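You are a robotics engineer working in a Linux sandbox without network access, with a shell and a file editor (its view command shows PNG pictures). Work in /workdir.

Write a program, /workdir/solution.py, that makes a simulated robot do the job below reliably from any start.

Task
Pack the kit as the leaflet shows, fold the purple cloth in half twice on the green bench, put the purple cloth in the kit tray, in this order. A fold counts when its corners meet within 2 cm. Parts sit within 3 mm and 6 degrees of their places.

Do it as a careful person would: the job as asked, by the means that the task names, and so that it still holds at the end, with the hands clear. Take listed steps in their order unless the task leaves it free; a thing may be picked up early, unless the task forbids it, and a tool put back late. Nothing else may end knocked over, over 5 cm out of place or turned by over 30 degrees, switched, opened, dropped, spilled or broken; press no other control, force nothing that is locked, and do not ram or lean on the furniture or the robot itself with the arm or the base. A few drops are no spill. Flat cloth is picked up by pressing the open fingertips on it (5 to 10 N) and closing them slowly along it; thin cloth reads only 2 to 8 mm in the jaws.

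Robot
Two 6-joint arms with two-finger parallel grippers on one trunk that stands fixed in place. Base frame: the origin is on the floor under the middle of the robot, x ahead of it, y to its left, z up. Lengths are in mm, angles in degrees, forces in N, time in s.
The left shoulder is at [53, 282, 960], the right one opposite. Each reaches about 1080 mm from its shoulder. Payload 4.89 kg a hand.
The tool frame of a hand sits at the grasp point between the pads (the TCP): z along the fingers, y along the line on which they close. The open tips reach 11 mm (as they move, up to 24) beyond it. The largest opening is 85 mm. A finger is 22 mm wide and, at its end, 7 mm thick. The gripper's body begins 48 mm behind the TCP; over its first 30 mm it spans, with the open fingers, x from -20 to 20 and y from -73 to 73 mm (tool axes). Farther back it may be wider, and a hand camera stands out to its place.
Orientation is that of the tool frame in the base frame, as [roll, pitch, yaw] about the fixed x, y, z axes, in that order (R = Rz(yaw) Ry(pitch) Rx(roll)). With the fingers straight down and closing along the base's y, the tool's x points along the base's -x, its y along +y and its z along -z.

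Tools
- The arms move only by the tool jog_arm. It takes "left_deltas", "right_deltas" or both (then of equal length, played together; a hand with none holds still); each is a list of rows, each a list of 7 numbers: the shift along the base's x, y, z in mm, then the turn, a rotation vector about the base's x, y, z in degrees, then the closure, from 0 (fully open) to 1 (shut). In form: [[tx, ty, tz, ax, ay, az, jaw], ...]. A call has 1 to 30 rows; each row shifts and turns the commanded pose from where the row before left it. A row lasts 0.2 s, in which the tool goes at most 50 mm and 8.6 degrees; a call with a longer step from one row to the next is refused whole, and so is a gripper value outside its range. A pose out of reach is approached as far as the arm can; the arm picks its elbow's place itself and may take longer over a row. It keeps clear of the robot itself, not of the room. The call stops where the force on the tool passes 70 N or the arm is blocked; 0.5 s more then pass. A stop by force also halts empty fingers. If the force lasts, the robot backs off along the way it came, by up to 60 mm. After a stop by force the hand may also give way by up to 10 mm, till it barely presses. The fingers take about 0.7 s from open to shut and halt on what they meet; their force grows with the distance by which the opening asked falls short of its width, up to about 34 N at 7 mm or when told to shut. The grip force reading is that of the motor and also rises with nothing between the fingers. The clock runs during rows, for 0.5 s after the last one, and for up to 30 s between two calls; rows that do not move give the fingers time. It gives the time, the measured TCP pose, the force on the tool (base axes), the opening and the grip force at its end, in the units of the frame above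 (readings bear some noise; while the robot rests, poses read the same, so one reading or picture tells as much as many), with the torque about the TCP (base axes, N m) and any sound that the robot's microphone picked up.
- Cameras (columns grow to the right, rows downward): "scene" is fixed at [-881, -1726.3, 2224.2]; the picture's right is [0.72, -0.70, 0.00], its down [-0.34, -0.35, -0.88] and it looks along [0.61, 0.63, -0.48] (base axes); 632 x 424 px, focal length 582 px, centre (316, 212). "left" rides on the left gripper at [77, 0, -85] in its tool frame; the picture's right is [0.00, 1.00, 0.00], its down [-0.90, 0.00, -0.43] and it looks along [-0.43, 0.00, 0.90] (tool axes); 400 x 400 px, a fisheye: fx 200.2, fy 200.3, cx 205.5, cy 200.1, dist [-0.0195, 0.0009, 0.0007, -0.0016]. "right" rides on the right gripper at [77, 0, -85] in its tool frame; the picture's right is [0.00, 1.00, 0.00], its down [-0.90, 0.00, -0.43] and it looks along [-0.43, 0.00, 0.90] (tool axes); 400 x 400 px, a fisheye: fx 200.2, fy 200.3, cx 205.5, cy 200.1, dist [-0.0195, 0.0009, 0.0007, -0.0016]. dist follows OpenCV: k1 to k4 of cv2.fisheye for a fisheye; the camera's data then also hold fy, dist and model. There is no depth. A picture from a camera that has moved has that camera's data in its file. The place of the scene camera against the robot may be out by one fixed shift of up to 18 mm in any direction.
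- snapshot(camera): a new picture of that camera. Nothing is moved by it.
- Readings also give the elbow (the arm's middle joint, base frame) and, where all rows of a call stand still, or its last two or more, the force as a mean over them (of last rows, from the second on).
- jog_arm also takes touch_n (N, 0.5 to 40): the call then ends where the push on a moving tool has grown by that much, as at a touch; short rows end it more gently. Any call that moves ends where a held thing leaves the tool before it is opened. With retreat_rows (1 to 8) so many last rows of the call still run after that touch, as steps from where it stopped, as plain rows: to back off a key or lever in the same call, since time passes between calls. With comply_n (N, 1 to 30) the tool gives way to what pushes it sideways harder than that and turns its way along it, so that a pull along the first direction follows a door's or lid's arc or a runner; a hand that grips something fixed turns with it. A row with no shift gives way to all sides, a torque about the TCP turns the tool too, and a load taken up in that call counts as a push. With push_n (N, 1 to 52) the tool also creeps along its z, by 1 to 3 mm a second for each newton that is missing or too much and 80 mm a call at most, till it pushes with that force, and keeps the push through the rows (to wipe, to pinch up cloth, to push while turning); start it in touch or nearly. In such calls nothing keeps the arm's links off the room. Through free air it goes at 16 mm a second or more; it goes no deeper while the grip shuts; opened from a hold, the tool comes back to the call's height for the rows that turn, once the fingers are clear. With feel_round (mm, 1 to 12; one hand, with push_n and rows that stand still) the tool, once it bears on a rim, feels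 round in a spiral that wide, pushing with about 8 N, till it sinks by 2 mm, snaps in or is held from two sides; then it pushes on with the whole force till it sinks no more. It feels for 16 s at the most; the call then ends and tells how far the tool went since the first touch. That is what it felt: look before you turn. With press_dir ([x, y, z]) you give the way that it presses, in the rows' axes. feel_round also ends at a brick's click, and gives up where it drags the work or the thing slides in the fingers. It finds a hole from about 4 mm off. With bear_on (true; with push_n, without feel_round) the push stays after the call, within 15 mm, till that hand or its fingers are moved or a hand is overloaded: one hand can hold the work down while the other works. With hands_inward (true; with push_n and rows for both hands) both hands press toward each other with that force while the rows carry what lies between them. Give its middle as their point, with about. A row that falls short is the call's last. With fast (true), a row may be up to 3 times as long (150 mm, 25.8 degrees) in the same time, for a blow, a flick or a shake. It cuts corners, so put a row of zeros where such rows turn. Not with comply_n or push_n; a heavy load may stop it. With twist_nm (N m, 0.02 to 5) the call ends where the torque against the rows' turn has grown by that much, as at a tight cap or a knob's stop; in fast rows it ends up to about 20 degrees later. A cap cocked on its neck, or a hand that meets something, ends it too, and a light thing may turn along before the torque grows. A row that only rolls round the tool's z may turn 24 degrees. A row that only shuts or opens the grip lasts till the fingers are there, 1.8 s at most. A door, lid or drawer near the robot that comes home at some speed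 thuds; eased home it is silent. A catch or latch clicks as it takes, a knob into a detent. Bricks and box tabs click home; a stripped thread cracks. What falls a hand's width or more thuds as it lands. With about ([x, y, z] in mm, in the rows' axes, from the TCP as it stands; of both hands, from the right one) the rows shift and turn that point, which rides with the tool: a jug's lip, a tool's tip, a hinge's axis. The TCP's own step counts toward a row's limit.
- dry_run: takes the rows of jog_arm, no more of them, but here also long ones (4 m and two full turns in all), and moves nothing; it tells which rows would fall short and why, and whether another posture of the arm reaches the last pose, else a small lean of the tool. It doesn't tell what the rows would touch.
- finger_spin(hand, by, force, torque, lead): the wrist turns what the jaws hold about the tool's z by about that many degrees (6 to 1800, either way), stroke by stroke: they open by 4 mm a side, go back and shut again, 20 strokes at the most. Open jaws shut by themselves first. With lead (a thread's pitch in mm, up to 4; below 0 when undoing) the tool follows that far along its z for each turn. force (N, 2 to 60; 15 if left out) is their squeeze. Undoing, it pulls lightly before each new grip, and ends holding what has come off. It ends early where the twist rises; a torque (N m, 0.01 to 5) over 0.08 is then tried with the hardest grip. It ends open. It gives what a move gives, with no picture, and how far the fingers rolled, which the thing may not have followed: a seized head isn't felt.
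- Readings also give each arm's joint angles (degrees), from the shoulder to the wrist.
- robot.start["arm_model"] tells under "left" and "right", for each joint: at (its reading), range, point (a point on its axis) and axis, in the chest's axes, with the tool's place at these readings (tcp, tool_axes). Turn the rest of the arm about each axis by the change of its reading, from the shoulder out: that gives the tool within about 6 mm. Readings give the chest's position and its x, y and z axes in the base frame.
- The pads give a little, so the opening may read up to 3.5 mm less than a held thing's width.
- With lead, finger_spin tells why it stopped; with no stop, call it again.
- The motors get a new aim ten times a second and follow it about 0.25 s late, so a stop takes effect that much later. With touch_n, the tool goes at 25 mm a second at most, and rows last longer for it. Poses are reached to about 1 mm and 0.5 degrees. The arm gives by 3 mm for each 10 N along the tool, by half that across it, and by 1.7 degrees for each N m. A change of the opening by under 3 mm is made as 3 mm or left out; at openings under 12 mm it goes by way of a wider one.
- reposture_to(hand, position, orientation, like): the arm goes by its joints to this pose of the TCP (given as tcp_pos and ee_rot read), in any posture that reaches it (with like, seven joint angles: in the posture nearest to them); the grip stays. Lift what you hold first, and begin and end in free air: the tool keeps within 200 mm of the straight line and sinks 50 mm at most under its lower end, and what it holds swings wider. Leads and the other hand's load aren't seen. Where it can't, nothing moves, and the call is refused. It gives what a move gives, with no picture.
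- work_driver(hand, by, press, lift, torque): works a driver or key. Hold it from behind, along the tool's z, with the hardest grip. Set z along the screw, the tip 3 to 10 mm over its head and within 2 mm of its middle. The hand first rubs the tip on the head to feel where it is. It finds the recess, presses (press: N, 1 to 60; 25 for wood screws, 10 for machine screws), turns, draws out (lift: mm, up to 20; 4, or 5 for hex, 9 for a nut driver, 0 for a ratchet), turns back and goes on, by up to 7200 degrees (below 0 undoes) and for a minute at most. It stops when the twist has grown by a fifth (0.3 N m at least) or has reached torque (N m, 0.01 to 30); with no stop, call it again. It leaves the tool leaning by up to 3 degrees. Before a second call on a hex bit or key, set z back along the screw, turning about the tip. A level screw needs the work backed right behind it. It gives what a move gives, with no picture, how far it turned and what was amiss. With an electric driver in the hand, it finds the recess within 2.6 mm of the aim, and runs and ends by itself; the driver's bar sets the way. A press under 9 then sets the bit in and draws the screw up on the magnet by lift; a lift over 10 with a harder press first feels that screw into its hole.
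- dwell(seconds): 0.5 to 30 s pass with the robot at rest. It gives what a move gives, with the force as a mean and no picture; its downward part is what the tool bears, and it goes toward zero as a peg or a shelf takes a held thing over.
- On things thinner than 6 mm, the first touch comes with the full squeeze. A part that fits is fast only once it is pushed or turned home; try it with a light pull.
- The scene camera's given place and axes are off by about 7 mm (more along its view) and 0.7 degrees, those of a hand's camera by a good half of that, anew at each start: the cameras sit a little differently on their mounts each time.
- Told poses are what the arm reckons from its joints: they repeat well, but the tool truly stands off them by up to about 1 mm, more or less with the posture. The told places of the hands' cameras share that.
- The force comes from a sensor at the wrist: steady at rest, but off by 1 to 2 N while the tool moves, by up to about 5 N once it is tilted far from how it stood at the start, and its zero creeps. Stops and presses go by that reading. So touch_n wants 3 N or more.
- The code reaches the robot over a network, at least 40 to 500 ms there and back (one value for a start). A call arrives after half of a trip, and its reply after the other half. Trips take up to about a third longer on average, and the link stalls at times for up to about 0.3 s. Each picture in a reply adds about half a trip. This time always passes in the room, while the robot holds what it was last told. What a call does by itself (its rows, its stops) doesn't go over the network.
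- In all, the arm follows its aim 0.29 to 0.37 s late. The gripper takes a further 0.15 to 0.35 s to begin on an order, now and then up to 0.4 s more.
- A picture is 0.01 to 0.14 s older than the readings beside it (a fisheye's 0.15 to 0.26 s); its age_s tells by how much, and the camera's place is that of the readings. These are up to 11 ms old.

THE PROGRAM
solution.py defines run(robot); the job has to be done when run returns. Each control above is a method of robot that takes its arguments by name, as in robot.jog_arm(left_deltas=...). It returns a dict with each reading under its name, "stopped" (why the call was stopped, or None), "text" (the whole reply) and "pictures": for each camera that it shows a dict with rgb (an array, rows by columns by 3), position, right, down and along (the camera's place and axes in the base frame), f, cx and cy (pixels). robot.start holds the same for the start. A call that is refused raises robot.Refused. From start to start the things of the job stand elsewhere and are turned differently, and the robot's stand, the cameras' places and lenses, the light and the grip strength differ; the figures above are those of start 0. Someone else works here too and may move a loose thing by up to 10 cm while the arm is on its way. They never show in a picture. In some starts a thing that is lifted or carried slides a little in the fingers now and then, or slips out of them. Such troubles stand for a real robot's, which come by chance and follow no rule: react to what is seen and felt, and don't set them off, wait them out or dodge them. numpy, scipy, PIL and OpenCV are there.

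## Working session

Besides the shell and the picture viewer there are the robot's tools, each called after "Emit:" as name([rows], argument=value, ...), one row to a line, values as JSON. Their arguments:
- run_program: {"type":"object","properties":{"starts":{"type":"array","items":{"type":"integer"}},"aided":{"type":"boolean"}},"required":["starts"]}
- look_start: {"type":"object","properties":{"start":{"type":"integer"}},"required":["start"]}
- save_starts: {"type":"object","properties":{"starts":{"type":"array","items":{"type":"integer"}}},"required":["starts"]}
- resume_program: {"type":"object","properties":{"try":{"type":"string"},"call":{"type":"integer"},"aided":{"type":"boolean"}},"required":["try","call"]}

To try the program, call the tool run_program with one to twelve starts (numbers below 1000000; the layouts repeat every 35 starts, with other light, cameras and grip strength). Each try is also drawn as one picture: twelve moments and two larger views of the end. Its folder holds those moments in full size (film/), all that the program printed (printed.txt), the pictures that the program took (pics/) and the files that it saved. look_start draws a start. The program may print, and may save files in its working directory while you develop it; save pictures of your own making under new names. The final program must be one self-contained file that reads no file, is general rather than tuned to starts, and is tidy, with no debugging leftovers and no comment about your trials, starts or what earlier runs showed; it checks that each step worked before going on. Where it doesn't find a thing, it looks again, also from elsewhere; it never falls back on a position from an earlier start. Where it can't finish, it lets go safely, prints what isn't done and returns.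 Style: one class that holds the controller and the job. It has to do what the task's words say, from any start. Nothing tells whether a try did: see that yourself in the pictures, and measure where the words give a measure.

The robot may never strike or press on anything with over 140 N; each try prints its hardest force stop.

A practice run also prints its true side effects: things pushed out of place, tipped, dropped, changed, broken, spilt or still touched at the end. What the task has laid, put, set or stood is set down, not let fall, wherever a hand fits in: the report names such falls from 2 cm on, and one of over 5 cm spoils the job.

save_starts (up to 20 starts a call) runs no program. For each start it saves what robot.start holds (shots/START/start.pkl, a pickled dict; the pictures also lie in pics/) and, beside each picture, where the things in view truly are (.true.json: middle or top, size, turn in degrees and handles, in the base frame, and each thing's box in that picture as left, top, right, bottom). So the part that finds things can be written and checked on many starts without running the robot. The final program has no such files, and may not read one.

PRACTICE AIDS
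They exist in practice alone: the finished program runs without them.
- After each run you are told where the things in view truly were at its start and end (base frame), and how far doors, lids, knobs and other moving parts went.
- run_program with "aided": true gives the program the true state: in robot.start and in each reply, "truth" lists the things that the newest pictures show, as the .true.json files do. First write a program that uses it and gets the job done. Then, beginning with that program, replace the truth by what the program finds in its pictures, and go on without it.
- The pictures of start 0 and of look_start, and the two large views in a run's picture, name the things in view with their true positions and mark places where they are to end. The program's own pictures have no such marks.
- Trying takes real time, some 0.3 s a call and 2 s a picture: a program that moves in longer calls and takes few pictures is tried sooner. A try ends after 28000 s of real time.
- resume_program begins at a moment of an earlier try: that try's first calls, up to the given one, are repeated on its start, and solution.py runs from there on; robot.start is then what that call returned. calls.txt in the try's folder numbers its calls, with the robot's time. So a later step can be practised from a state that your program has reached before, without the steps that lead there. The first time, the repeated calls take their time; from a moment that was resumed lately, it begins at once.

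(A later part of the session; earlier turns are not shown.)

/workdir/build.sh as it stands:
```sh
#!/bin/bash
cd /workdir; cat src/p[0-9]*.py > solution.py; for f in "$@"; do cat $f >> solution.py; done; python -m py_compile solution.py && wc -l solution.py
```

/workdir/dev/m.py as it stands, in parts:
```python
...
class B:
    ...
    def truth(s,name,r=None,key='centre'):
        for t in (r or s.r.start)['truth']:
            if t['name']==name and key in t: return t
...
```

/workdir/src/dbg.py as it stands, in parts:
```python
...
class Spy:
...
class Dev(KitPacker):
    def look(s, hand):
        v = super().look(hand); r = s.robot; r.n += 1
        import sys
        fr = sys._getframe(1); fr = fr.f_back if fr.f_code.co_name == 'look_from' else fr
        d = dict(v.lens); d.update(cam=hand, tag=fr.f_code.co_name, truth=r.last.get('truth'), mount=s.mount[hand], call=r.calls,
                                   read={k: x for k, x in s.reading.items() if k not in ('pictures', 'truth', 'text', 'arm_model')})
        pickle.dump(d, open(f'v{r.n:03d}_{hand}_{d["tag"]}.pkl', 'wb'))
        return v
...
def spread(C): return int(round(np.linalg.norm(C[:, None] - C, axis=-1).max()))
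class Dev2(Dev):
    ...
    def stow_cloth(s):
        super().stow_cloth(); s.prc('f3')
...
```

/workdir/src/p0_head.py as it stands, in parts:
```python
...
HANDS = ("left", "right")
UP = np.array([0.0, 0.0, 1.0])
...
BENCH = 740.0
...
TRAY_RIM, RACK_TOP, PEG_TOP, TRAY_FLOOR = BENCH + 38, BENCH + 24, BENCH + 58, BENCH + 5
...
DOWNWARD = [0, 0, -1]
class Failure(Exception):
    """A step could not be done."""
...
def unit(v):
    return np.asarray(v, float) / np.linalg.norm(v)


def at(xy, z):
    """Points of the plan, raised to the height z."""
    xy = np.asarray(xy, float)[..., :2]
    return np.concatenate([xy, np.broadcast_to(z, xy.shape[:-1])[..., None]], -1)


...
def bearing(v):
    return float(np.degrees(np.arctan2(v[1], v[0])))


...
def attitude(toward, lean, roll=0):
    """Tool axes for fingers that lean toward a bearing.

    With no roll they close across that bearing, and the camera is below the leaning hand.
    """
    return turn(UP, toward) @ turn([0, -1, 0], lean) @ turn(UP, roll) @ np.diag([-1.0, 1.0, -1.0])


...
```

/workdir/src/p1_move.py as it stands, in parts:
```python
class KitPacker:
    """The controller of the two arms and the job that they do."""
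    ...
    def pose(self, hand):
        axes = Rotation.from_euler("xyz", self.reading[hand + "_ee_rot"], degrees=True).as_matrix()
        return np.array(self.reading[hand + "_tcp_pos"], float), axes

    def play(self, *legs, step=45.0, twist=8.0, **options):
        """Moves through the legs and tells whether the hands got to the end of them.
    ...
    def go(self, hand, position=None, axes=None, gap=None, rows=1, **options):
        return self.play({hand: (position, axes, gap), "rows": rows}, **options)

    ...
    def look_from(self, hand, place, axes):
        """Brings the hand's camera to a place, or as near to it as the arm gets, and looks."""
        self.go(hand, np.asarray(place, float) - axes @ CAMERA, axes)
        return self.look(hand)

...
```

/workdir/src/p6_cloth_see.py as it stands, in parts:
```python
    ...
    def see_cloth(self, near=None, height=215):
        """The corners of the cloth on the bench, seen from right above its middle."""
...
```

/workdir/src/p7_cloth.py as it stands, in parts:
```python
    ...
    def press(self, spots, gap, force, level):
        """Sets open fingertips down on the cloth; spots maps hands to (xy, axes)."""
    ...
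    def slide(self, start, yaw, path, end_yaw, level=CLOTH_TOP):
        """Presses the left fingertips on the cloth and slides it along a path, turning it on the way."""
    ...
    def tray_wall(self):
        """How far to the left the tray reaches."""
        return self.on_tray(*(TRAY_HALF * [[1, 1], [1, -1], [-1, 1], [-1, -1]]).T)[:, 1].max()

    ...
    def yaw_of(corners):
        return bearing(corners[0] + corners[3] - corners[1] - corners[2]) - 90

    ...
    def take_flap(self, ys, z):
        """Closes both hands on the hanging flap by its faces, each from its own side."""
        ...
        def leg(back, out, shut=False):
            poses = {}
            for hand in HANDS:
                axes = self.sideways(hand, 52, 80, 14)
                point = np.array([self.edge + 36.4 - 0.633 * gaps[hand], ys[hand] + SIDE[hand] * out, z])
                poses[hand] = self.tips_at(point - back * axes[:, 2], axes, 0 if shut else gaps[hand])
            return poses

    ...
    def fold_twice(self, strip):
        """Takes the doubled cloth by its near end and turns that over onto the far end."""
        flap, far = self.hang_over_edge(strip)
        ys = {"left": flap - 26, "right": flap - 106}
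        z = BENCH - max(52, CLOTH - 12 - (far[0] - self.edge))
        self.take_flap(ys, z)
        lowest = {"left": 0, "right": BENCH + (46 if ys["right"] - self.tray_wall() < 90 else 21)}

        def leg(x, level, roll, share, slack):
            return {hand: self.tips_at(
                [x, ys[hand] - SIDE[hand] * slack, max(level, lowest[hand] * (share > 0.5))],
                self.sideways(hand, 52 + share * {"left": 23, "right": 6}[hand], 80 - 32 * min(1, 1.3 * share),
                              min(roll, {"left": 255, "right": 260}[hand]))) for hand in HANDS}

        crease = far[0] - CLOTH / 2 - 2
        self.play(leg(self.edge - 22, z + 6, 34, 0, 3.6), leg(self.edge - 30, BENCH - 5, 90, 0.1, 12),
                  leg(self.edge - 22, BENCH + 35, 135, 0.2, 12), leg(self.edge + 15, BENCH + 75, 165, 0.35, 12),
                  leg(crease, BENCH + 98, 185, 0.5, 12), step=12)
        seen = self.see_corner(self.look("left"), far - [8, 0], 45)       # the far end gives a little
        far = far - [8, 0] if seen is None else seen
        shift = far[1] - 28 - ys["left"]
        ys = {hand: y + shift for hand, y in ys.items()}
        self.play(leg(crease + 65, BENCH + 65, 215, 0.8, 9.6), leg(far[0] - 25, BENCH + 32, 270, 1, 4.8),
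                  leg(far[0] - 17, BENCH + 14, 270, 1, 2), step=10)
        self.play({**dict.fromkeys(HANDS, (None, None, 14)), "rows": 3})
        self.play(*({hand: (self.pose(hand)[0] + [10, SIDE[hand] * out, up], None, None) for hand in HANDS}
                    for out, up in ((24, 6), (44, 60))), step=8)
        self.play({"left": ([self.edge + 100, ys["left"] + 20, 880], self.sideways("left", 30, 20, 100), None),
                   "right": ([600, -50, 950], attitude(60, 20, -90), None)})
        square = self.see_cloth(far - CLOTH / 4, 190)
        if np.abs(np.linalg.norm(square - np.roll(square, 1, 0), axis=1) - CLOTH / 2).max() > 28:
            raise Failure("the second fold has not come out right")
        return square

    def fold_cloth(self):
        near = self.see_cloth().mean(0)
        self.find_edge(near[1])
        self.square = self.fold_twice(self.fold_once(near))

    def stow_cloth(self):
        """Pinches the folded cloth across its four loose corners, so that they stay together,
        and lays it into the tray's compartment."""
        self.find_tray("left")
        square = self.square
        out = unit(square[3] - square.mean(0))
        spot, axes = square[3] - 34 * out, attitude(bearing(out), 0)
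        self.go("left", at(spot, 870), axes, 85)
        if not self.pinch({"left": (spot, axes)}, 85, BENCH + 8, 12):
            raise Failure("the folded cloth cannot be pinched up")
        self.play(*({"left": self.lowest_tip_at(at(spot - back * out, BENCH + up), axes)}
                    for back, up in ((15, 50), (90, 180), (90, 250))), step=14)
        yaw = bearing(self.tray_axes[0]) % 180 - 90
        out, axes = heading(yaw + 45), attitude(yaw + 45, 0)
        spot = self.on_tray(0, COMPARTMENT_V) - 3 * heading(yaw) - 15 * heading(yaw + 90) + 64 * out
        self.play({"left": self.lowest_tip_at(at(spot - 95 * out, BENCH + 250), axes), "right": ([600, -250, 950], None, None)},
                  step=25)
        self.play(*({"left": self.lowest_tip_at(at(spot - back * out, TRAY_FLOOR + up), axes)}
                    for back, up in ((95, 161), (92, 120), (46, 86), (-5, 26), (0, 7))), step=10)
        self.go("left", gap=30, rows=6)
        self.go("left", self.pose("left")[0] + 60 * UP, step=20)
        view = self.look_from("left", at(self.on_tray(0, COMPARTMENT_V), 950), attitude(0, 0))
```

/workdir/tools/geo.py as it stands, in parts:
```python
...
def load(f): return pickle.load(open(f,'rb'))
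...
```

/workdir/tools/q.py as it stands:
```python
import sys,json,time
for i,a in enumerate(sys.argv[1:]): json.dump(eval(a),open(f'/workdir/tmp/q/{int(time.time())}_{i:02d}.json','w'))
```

```bash
cd /workdir; sed -n '35,50p' dev/v.py; sed -n '14,40p' dev/y.py; for d in runs/0[34]*; do if tail -12 $d/solution.py | grep -q "creep(b\|carry(b"; then echo -n "${d:5} "; cut -c1-170 $d/printed.txt | grep -v STOP | tr -s ' ' | tr '\n' '|' | cut -c1-800; echo; fi; done | tail -22
```

```text
def creep(b,C,ohs):
    E,wall=edge(b); k=C[:,:2].mean(0); x=k[0]-130; y=k[1]-66
    for oh in ohs:
        m=np.array([max(x+70,E+30),y]); dx=E-oh-x; m[0]=max(m[0],E+20-dx); slide(b,m,0,m+[dx,0],0); x+=dx; C=prc(b,'oh%d'%oh,*np.eye(2)); print('    corner x',I(C[:,0].mean()-E),'want',I(x+130-E))
    return C
def carry(b,C,oh=66,bite=18,up=13,lam=30,rho=55,zr=18,br=52,drag=12,wd=(10,24,10),g=54,tx=0):
    E,wall=edge(b); k=C[:,:2].mean(0); c=np.array(b.t['centre'][:2]); a=ang(k-c); yc=wall+112; c=k-unit(k-c)*(oh+24)
    b.move([{L:(P3(c,850),att(a-180,0,0),76)}]); b.press({L:c},{L:att(a-180,0,0)},76,7,z=743); z=b.pose(L)[0][2]
    b.move([{L:([E+130,wall+150,z],att((a-180)/2,0,0),None)},{L:([E+125,yc,z],att(0,0,0),None)}],step=12,turn=4,push_n=7,press_dir=[0,0,-1])
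    b.move([{L:([E+24,yc,z],None,None)}],step=10,push_n=7,press_dir=[0,0,-1],bear_on=True)
    A=hatt(R_,br,80,14); b.move([{R_:([560,-50,950],att(60,20,60),None)},{R_:([E-60,yc-160,860],hatt(R_,br,40,45),g)},{R_:(np.array([E-15,yc-20,700])-A[:,2]*120,A,g)}],step=30)
    b.r.dwell(seconds=.5); C=corners(b,R_,'tip'); print('   tip',*[I(c-[E,yc,740]) for c in C],I(b.last['left_contact_force'])); k=C.mean(0); y=k[1]+bite; zt=min(k[2]+up,688)
    if k[2]<500: return
    def w(back,dy,gap): return {R_:(np.array([E+6-(g-48)*.63,y-dy,zt])-A[:,2]*(24+back),A,gap)}
    b.move([w(70,20,g),w(25,16,g)],step=30)
    b.move([w(-3,0,g)],step=10,touch_n=8); b.r.dwell(seconds=.5); b.snap('right','under3')
    b.move([{**w(0,0,0),'n':6},{'n':3}]); C=corners(b,R_,'took3'); p,R=b.pose(R_); print('   in tool',b.last['right_finger_gap'],*[I((c-p)@R) for c in C])
    t=b.truth('kit tray',b.snap('scene','s'),key='top'); yaw=(t['yaw']+180)%180-90; c=np.array(t['top'][:2]); R=rz(yaw)[:2,:2]
    b.move([{L:([E+24,yc,800],None,None)},{L:([E+100,yc+230,900],att(-90,35,0),85)}],step=25)
    def rt(p,A): return {R_:tip(p,A)[L]}
    def u(x,z,roll,lean,bb=br): return rt([x,y,z],hatt(R_,bb,lean,roll))
    b.move([u(E-22,zt+6,34,80),u(E-30,735,90,76),u(E-22,785,135,70),u(E+25,850,165,62),u(E+80,915,180,60),u(E+90,975,180,60)],step=14); prc(b,'hang3',X,Y)
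    D=R@unit(np.array([1,-1])); T=np.array([-D[1],D[0]]); mid=c+R@[tx,20]; q=mid+D*(92-up)+T*bite*.8; bb=45+yaw
    def v(s,z,roll,lean): return rt(P3(q+D*s,745+z),hatt(R_,bb,lean,roll))
    b.move([{**v(-140-drag,230,180,60),L:(P3(c+[30,260],900),att(-90,40,0),None)}],step=25); b.move([v(-145-drag,172,180,60),v(-125,150,180+rho*.3,56),v(-70,100,180+rho*.7,(60+lam)/2),v(-15,zr+22,180+rho,lam),v(0,zr,180+rho,lam)],step=10,touch_n=10)
    prc(b,'laid3',X,Y); b.move([{R_:(None,None,16),'n':3}]); p=b.pose(R_)[0]
    b.move([{R_:(p+P3(D*wd[0]-T*wd[1],wd[2]),None,None)},{R_:(p+P3(D*wd[0]-T*(wd[1]+20),70),None,None)}],step=8)
    b.move([{R_:([560,-200,950],None,None)},{L:(P3(c+[30,0],890),att(0,0,0),85)}]); C=prc(b,'f3',X,Y); K=np.array(b.t['corners'])[:,:2]
    print('   in tray',I((np.array(b.t['centre'][:2])-c)@R),I((C[:,:2].mean(0)-c)@R),'x',I([((K-c)@R)[:,0].min(),((K-c)@R)[:,0].max()]),b.t['top_z'])
039_start22  room 95 at [-3, 130, -64] [-4, -125, -66]| in tool [24, 0, -7]| f1 [12, 2, 0] [13, 11, 2]| spun [-1, 13] [-10, 13] over [-7, 13, -1] [-10, 13, 2] at [0, 73, -64] [7, 60, -63]| in tool [17, 0, -8] [12, 0, 9]| f2 31 a [3, -7, 5, 0] l [1, 12, -3, -11] z [25, 2, 0, 22] 0.26| spun2 29 a [-5, -4, 1, 8] l [1, -13, 7, 6] z [22, 2, 0, 21] 0.27| tip [71, -7, -737] [149, 3, -739] [163, -36, -739] [23, 5, -737]|

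039_start25  room 94 at [-3, 131, -63] [-2, -126, -64]| in tool [13, -1, -1]| f1 [3, 3, 0] [3, 9, 2]| spun [-3, 3] [-12, 6] over [-7, 4, -4] [-12, 7, 4] at [-2, 64, -67] [5, 60, -63]| in tool [19, -1, -10] [-2, 0, 12]|REACH ['right hand out of reach, approached as far as the arm can']|REACH ['right hand out of reach, approached as far as the arm can']| f2 237 a [-122, 104, 113, -95] l [18, -4, -13, -1] z [-14, 4, 0, -28] 0.45|

039_start6  room 76 at [-2, 131, -64] [-2, -126, -67]| in tool [13, 0, 2]| f1 [6, -6, 0] [-3, 3, 4]| spun [6, 7] [-3, -2] over [-9, 10, 6] [-2, -3, 4] at [-4, 69, -60] [5, 59, -66]| in tool [14, 0, -9] [9, 1, 13]| f2 21 a [5, -1, 1, -4] l [8, -2, 2, -8] z [1, 1, 0, 9] 0.27| spun2 17 a [-9, 2, -1, 7] l [1, 1, 0, -2] z [2, 1, 0, 8] 0.28| tip [77, 32, -739] [-32, -21, -727] [2, -34, -736] [43, -26, -737]|

040_start1  pressed t6 |z 754.0 g 80.3 gf 1 Fz 4.0|lean 48 bite [9, 4] [-116, -115, 111, 107] [2.0, 2.0]| f1 [4, 7, -1] [4, 7, 0]| spun [-7, 3] [-6, 3] over [7, 8, -9] [-5, 3, 0] at [5, 69, -77] [-2, 61, -68]| in tool [18, 1, -4] [11, 0, 5]| f2 18 a [10, -5, -2, -2] l [7, -1, -3, -3] z [6, 0, 0, 7] 0.28| tip [-35, 0, -65] [-2, -6, -62] [-27, 4, -53] [-27, 12, -56] [1, 0, 8]| in tool 2.4 [-22, -1, -9] [-14, 0, -2] [-7, 0, 2] [-10, -1, 5]| hang3 18 a [-2, 1, -1, 2] l [-3, 1, -1, 2] z [266, 261, 249, 249] 0.1| laid3 19 a [4, 6, -6, -4] l [-5, -2, 3, 3] z [57, 50, 44, 41] 0.21| f3 42 a [-3, 8, -3, -2] l [-25, 13, 7, 4] z [5, 20, 8, 5] 0.24| in tray [5, -21] [72, -46] x [-76, 80] 781.0|

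040_start10 lean 14 bite [8, 8] [-116, -114, 106, 108] [1.7, 1.7]| f1 [3, 5, -1] [6, 4, 1]| spun [-6, 3] [-4, 5] over [3, 7, -7] [-3, 5, 0] at [-1, 68, -69] [-4, 61, -62]| in tool [19, -1, -4] [12, -1, 2]| f2 14 a [7, -4, -2, 0] l [7, -1, -4, -2] 0.26| tip [-33, -4, -61] [-1, -1, -63] [-26, 4, -51] [-30, 3, -54] [2, -1, 7]| in tool 2.3 [-16, -1, -8] [-10, 1, 1] [-2, 0, 3] [-5, 0, 0]| hang3 17 a [-2, 2, 0, 0] l [-3, 3, 0, 0] z [261, 256, 244, 248] 0.09| laid3 18 a [1, 6, -5, -3] l [-5, -1, 4, 1] z [62, 56, 47, 51] 0.23| f3 28 a [1, 1, -3, 1] l [-13, 5, 7, 1] z [31, 26, 12, 18] 0.26| in tray [0, -37] [80, -34] x [-80, 82] 782.0|

040_start14 lean 18 bite [4, 3] [-112, -112, 109, 108] [1.9, 1.6]| f1 [2, 7, -1] [4, 6, 0]| spun [-7, 1] [-6, 5] over [7, 4, -10] [-6, 4, 0] at [1, 65, -71] [-6, 61, -61]| in tool [19, 0, -3] [10, 0, -1]| f2 15 a [4, -2, 3, -5] l [8, -3, -7, 2] 0.27| tip [-44, -7, -53] [-5, 3, -63] [-28, 10, -52] [-31, -2, -51] [2, -1, 8]| in tool 2.6 [-11, 0, -19] [-11, 0, 1] [-3, -1, 4] [-5, 0, -11]| hang3 25 a [-6, 6, 4, -4] l [-8, 8, 5, -4] z [262, 257, 243, 253] 0.11| laid3 24 a [-4, 11, -2, -5] l [-4, -2, 6, 0] z [62, 47, 40, 54] 0.2| f3 31 a [-3, 15, -4, -8] l [-15, 10, 9, -3] z [8, 5, 5, 5] 0.23| in tray [-1, -13] [62, -45] x [-80, 75] 782.0|

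040_start19 lean 46 bite [11, -1] [-116, -114, 115, 105] [2.1, 1.5]| f1 [6, 3, -1] [0, 3, 0]| spun [-3, 6] [-2, 0] over [8, 7, -6] [-2, -1, 0] at [2, 64, -70] [-6, 57, -64]| in tool [16, 0, -4] [11, -1, 1]| f2 12 a [3, 1, 1, -4] l [7, -5, -1, 0] 0.28| tip [-40, -1, -52] [-8, 4, -59] [-28, 6, -52] [-34, 5, -47] [1, -1, 8]| in tool 2.4 [-9, -1, -13] [-7, 0, 6] [-4, -1, 5] [0, 0, -3]| hang3 20 a [-6, 6, 3, -3] l [-7, 8, 4, -4] z [256, 250, 242, 244] 0.11| laid3 20 a [-2, 10, -1, -6] l [-5, 1, 3, 0] z [56, 41, 38, 45] 0.22| f3 35 a [-8, 14, 0, -6] l [-17, 11, 7, 0] z [5, 5, 5, 6] 0.24| in tray [-6, -15] [58, -51] x [-81, 71] 782.0|

040_start21 lean 20 bite [7, 3] [-113, -112, 109, 106] [2.0, 1.6]| f1 [2, 6, -1] [4, 4, 0]| spun [-6, 2] [-4, 3] over [5, 3, -10] [-4, 3, 0] at [-1, 63, -68] [-6, 60, -58]| in tool [19, 1, -1] [11, 0, 2]| f2 12 a [2, -2, 1, -2] l [7, -4, -5, 1] 0.28| tip [-43, -7, -53] [-4, 3, -62] [-29, 9, -49] [-30, -4, -53] [2, 0, 7]| in tool 2.0 [-10, 0, -14] [-10, 0, 7] [2, 0, 8] [-6, 0, -5]| hang3 25 a [-6, 6, 3, -2] l [-8, 8, 3, -3] z [258, 253, 238, 251] 0.11| laid3 24 a [-4, 11, -4, -2] l [-4, 0, 6, 0] z [57, 41, 35, 48] 0.2| f3 35 a [-6, 12, -4, -4] l [-18, 12, 12, -5] z [9, 5, 5, 5] 0.23| in tray [0, -15] [65, -41] x [-80, 76] 778.0|

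040_start22 lean 16 bite [8, 9] [-116, -113, 104, 108] [2.0, 2.0]| f1 [4, 7, -1] [6, 5, 0]| spun [-8, 4] [-6, 6] over [8, 7, -10] [-5, 6, 0] at [4, 70, -70] [-4, 63, -60]| in tool [19, 0, -5] [11, 0, 2]| f2 11 a [4, -1, 2, -4] l [6, 1, -4, -2] 0.27| tip [-46, -6, -50] [-2, -3, -63] [-27, 5, -53] [-31, 0, -50] [2, 0, 7]| in tool 2.3 [-9, -1, -15] [-11, 1, 6] [-4, 0, 7] [-3, 0, -3]| hang3 22 a [-6, 6, 3, -2] l [-9, 8, 4, -3] z [259, 255, 243, 247] 0.12| laid3 23 a [-2, 12, -4, -6] l [-4, 1, 2, 0] z [55, 38, 33, 42] 0.19| f3 36 a [-4, 16, -3, -8] l [-19, 9, 9, 0] z [15, 5, 5, 5] 0.21| in tray [-1, -12] [59, -52] x [-71, 75] 780.0|

040_start25 lean 30 bite [9, 14] [-117, -116, 102, 108] [1.6, 1.6]| f1 [1, 10, -1] [7, 7, 1]| spun [-10, 1] [-7, 8] over [8, 5, -12] [-8, 8, 1] at [4, 68, -71] [-4, 63, -59]| in tool [20, 0, -2] [9, 0, 2]| f2 18 a [10, -7, 0, -3] l [2, 7, -5, -3] 0.27| tip [-43, -1, -53] [0, -10, -66] [-30, 3, -50] [-32, 0, -47] [1, 0, 8]| in tool 2.0 [-9, -1, -4] [-12, 0, -10] [-1, 0, 5] [-1, 0, -2]| hang3 20 a [0, -1, 2, -2] l [0, -1, 2, -2] z [253, 263, 243, 245] 0.11| laid3 22 a [1, 7, -2, -6] l [-1, -9, 6, 5] z [50, 56, 43, 48] 0.21| f3 34 a [-8, 9, 4, -4] l [-15, -5, 17, 4] z [5, 7, 6, 6] 0.23| in tray [1, 3] [64, -31] x [-70, 73] 778.0|

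040_start6 lean 34 bite [9, 8] [-116, -113, 105, 107] [1.7, 1.7]| f1 [5, 9, -1] [3, 9, 0]| spun [-10, 4] [-8, 3] over [8, 8, -12] [-8, 3, 0] at [3, 71, -68] [-5, 63, -56]| in tool [20, 0, -5] [9, 0, 4]| f2 13 a [4, -2, 6, -8] l [2, 2, -2, -2] 0.27| tip [-46, -4, -44] [-5, -2, -64] [-29, 7, -54] [-33, -2, -43] [0, 0, 8]| in tool 1.9 [-1, 0, -14] [-13, 0, 4] [-4, 0, 7] [3, 0, -6]| hang3 23 a [-6, 6, 4, -4] l [-9, 9, 6, -6] z [253, 258, 245, 245] 0.11| laid3 24 a [-8, 14, 2, -8] l [-4, 0, 4, 0] z [55, 45, 38, 47] 0.21| f3 24 a [-7, 14, 2, -10] l [-9, 3, 7, 0] z [8, 5, 5, 5] 0.23| in tray [-3, -8] [59, -50] x [-74, 73] 778.0|
```

```bash
cd /workdir; python - <<'E'
def sub(f,a,b):
    s=open(f).read(); assert s.count(a)==1,(f,a,s.count(a)); open(f,'w').write(s.replace(a,b))
f='src/p7_cloth.py'
sub(f,'''        self.take_flap(ys, z)
''','''        self.take_flap(ys, z)
        self.probe("took")
''')
sub(f,'''        far = far - [8, 0] if seen is None else seen
        shift = far[1] - 28 - ys["left"]''','''        far = far - [8, 0] if seen is None else seen
        self.probe("up", far=far, flap=flap)
        shift = far[1] - self.v["by"] - ys["left"]''')
sub(f,'''leg(far[0] - 25, BENCH + 32, 270, 1, 4.8),
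                  leg(far[0] - 17, BENCH + 14, 270, 1, 2), step=10)
        self.play({**dict.fromkeys(HANDS, (None, None, 14)), "rows": 3})
''','''leg(far[0] - self.v["bx"] - 8, BENCH + 32, 270, 1, 4.8),
                  leg(far[0] - self.v["bx"], BENCH + 14, 270, 1, 2), step=10)
        self.probe("laid")
        self.play({**dict.fromkeys(HANDS, (None, None, 14)), "rows": 3})
        self.probe("open")
''')
sub(f,'''            raise Failure("the folded cloth cannot be pinched up")
''','''            raise Failure("the folded cloth cannot be pinched up")
        self.probe("pinched")
''')
sub(f,'''        self.go("left", gap=30, rows=6)
''','''        self.probe("down")
        self.go("left", gap=self.v["rel"], rows=6)
''')
sub(f,'square[3] - 34 * out','square[3] - self.v["s"] * out')
sub(f,'+ 64 * out','+ (98 - self.v["s"]) * out')
sub(f,'(spot, axes)}, 85, BENCH + 8, 12)','(spot, axes)}, self.v["g"], BENCH + 8, 12)')
E
cat > src/x1.py <<'E'
import os, json
DEF = dict(dl=0, dr=0, spin=1, bx=20, by=30, s=34, g=85, rel=30, pats=[])
def variant():
    for f in sorted(os.listdir('/workdir/tmp/q')):
        try: os.rename('/workdir/tmp/q/'+f,'/workdir/tmp/qd/'+f)
        except OSError as e: continue
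        v = json.load(open('/workdir/tmp/qd/'+f)); return {**DEF, **v}
    return DEF
LOG = {}
class X(Dev2):
    def C(s):
        C = super().C(); return None if C is None else np.roll(C, s.v['spin'], 0)
    def rec(s, tag, **k):
        t = s.robot.truth.get('purple cloth')
        LOG[tag] = dict(C=s.C(), t=t, L=s.pose('left'), R=s.pose('right'), gap=[s.reading[h + '_finger_gap'] for h in HANDS], E=s.edge, tray=(s.tray_middle, s.tray_axes), call=s.robot.calls, **k)
        pickle.dump(LOG, open('log.pkl', 'wb'))
    def probe(s, tag, **k):
        if tag != 'up': s.look('left')
        s.rec(tag, **k)
    def prc(s, tag, **k): s.rec(tag, **k); print(tag, spread(s.C()), end=' ')
    def see_flap(s, y):
        c = KitPacker.see_flap(s, y); s.rec('flap', seen=c); return c
    def see_corner(s, *a): return KitPacker.see_corner(s, *a)
    def calibrate(s, h): KitPacker.calibrate(s, h)
    def find_edge(s, y): KitPacker.find_edge(s, y)
    def plan_first_fold(s): return KitPacker.plan_first_fold(s)
    def lay_out(s, *a):
        c = KitPacker.lay_out(s, *a); s.rec('flat', seen=c); return c
    def fold_once(s, near):
        if s.v['spin']:
            c = s.see_cloth(near); now = s.yaw_of(c); near = np.array([s.edge + 185, max(c.mean(0)[1], s.tray_wall() + 195)])
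            s.slide(c.mean(0), now - 45, [c.mean(0) * .3 + near * .7, near, near, near, near], 45, BENCH - 3)
        c = KitPacker.fold_once(s, near); s.rec('f1', seen=c); return c
    def fold_twice(s, strip):
        c = KitPacker.fold_twice(s, strip); s.prc('f2', seen=c); return c
    def pat(s, i, s0, s1, g0, g1, f):
        C = s.C(); k = C[:, :2].mean(0); D = unit(k - s.robot.truth['purple cloth']['centre'][:2]); A = attitude(bearing(D), 0)
        s.press({'left': (k - s0 * D, A)}, g0, f, TRAY_FLOOR + 8)
        p = s.pose('left')[0]
        if s1 != s0 or g0 != g1: s.go('left', p + at((s0 - s1) * D, 0), None, g1, rows=8, push_n=f, press_dir=DOWNWARD)
        s.go('left', s.pose('left')[0] + 50 * UP, step=15)
        s.look_from('left', at(k - 60 * D, 930), A); s.prc(f'pat{i}')
    def cloth_only(s):
        LOG['v'] = s.v
        s.calibrate('left')
        s.play({"left": ([600, 520, 1030], attitude(0, 0), None), "right": ([700, -220, 1000], attitude(-70, 0), None)}, {"right": ([600, -150, 960], attitude(50, 20, 180), None)})
        s.leaflet_foot = 980; s.fold_cloth(); s.stow_cloth()
        for i, v in enumerate(s.v['pats']): s.pat(i, *v)
SAVE = False
def run(robot):
    d = X(Spy(robot)); d.v = variant()
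    try: d.cloth_only()
    except Exception: print(traceback.format_exc()[-300:])
E
cat > tools/lg.py <<'E'
import sys,glob,pickle,numpy as np
def I(v): return ' '.join(f'{x:.0f}' for x in np.ravel(v)).replace('-0 ','0 ')
def sp(C): return np.linalg.norm(C[:,None]-C,axis=-1).max()
def logs(r):
    for f in sorted(glob.glob(f'/workdir/runs/{r}_*/log.pkl')): yield f.split('/')[-2].replace('start',''),pickle.load(open(f,'rb'))
def tip(P): return P[0]+24*P[1][:,2]
def dtz(g):
    C=g['C']; M=C-C.mean(0); D=C[:,:2].mean(0)-g['t']['centre'][:2]; D/=np.linalg.norm(D); T=np.array([-D[1],D[0]])
    return f"{sp(C):.0f} D[{I(M[:,:2]@D)}] T[{I(M[:,:2]@T)}] z[{I(C[:,2]-C[:,2].min())}]"
def diffv(L,all_):
    return {k:v for k,v in L['v'].items() if any(o['v'].get(k)!=v for o in all_)}
if __name__=='__main__':
    A=[x for r in sys.argv[2:] for x in logs(r)]
    for n,L in A:
        o=[n,str(diffv(L,[l for _,l in A])).replace("'",'').replace(': ','=')]
        try:
          if sys.argv[1]=='fold':
            C=L['f1']['C']; o+=['f1',I((C[0]-C[3])[:2]),'|',I((C[1]-C[2])[:2])]
            C=L['flap']['C']; o+=['| flap err',I(L['flap']['seen']-C[[0,3],1].mean())]
            g=L['took']; C=g['C']; o+=['| took',I(C[[0,3]].mean(0)-tip(g['L']))]
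            g=L['up']; C=g['C']; o+=['| up',I(C[[0,3]].mean(0)-tip(g['L'])),'ferr',I(g['far']-C[1:3,:2].mean(0))]; far=C[1:3,:2].mean(0)
            g=L['laid']; C=g['C']; t=tip(g['L']); o+=['| laid',I(C[[0,3]].mean(0)-t),'fmov',I(C[1:3,:2].mean(0)-far)]
            for k in ('open','f2'): C=L[k]['C']; o+=['|',k,I(C[[0,3]].mean(0)-t)]
            o+=['| top-bot',I((C[[0,3]].mean(0)-C[1:3].mean(0))[:2]),'03',I(C[0]-C[3]),'12',I(C[1]-C[2]),'=',I(sp(C))]
          else:
            for k in L:
                if k in ('f2','f3') or k.startswith('pat'): o+=[k,dtz(L[k]),'|']
                elif k in ('pinched','down'): o+=[k[:3],I(sp(L[k]['C'])),'|']
        except KeyError as e: o+=['no',str(e)]
        print(*o)
E
./build.sh src/dbg.py src/x1.py; rm -f tmp/q/*; python tools/q.py $(for v in 34,85,30 34,85,30 34,85,50 34,85,50 26,70,30 26,70,30 26,70,50 26,70,50 40,85,30 40,85,50 22,60,30 22,60,50; do IFS=, read a b c <<< $v; echo "dict(s=$a,g=$b,rel=$c,pats=[[35,35,0,0,8]])"; done)
```

```text
1338 solution.py
```

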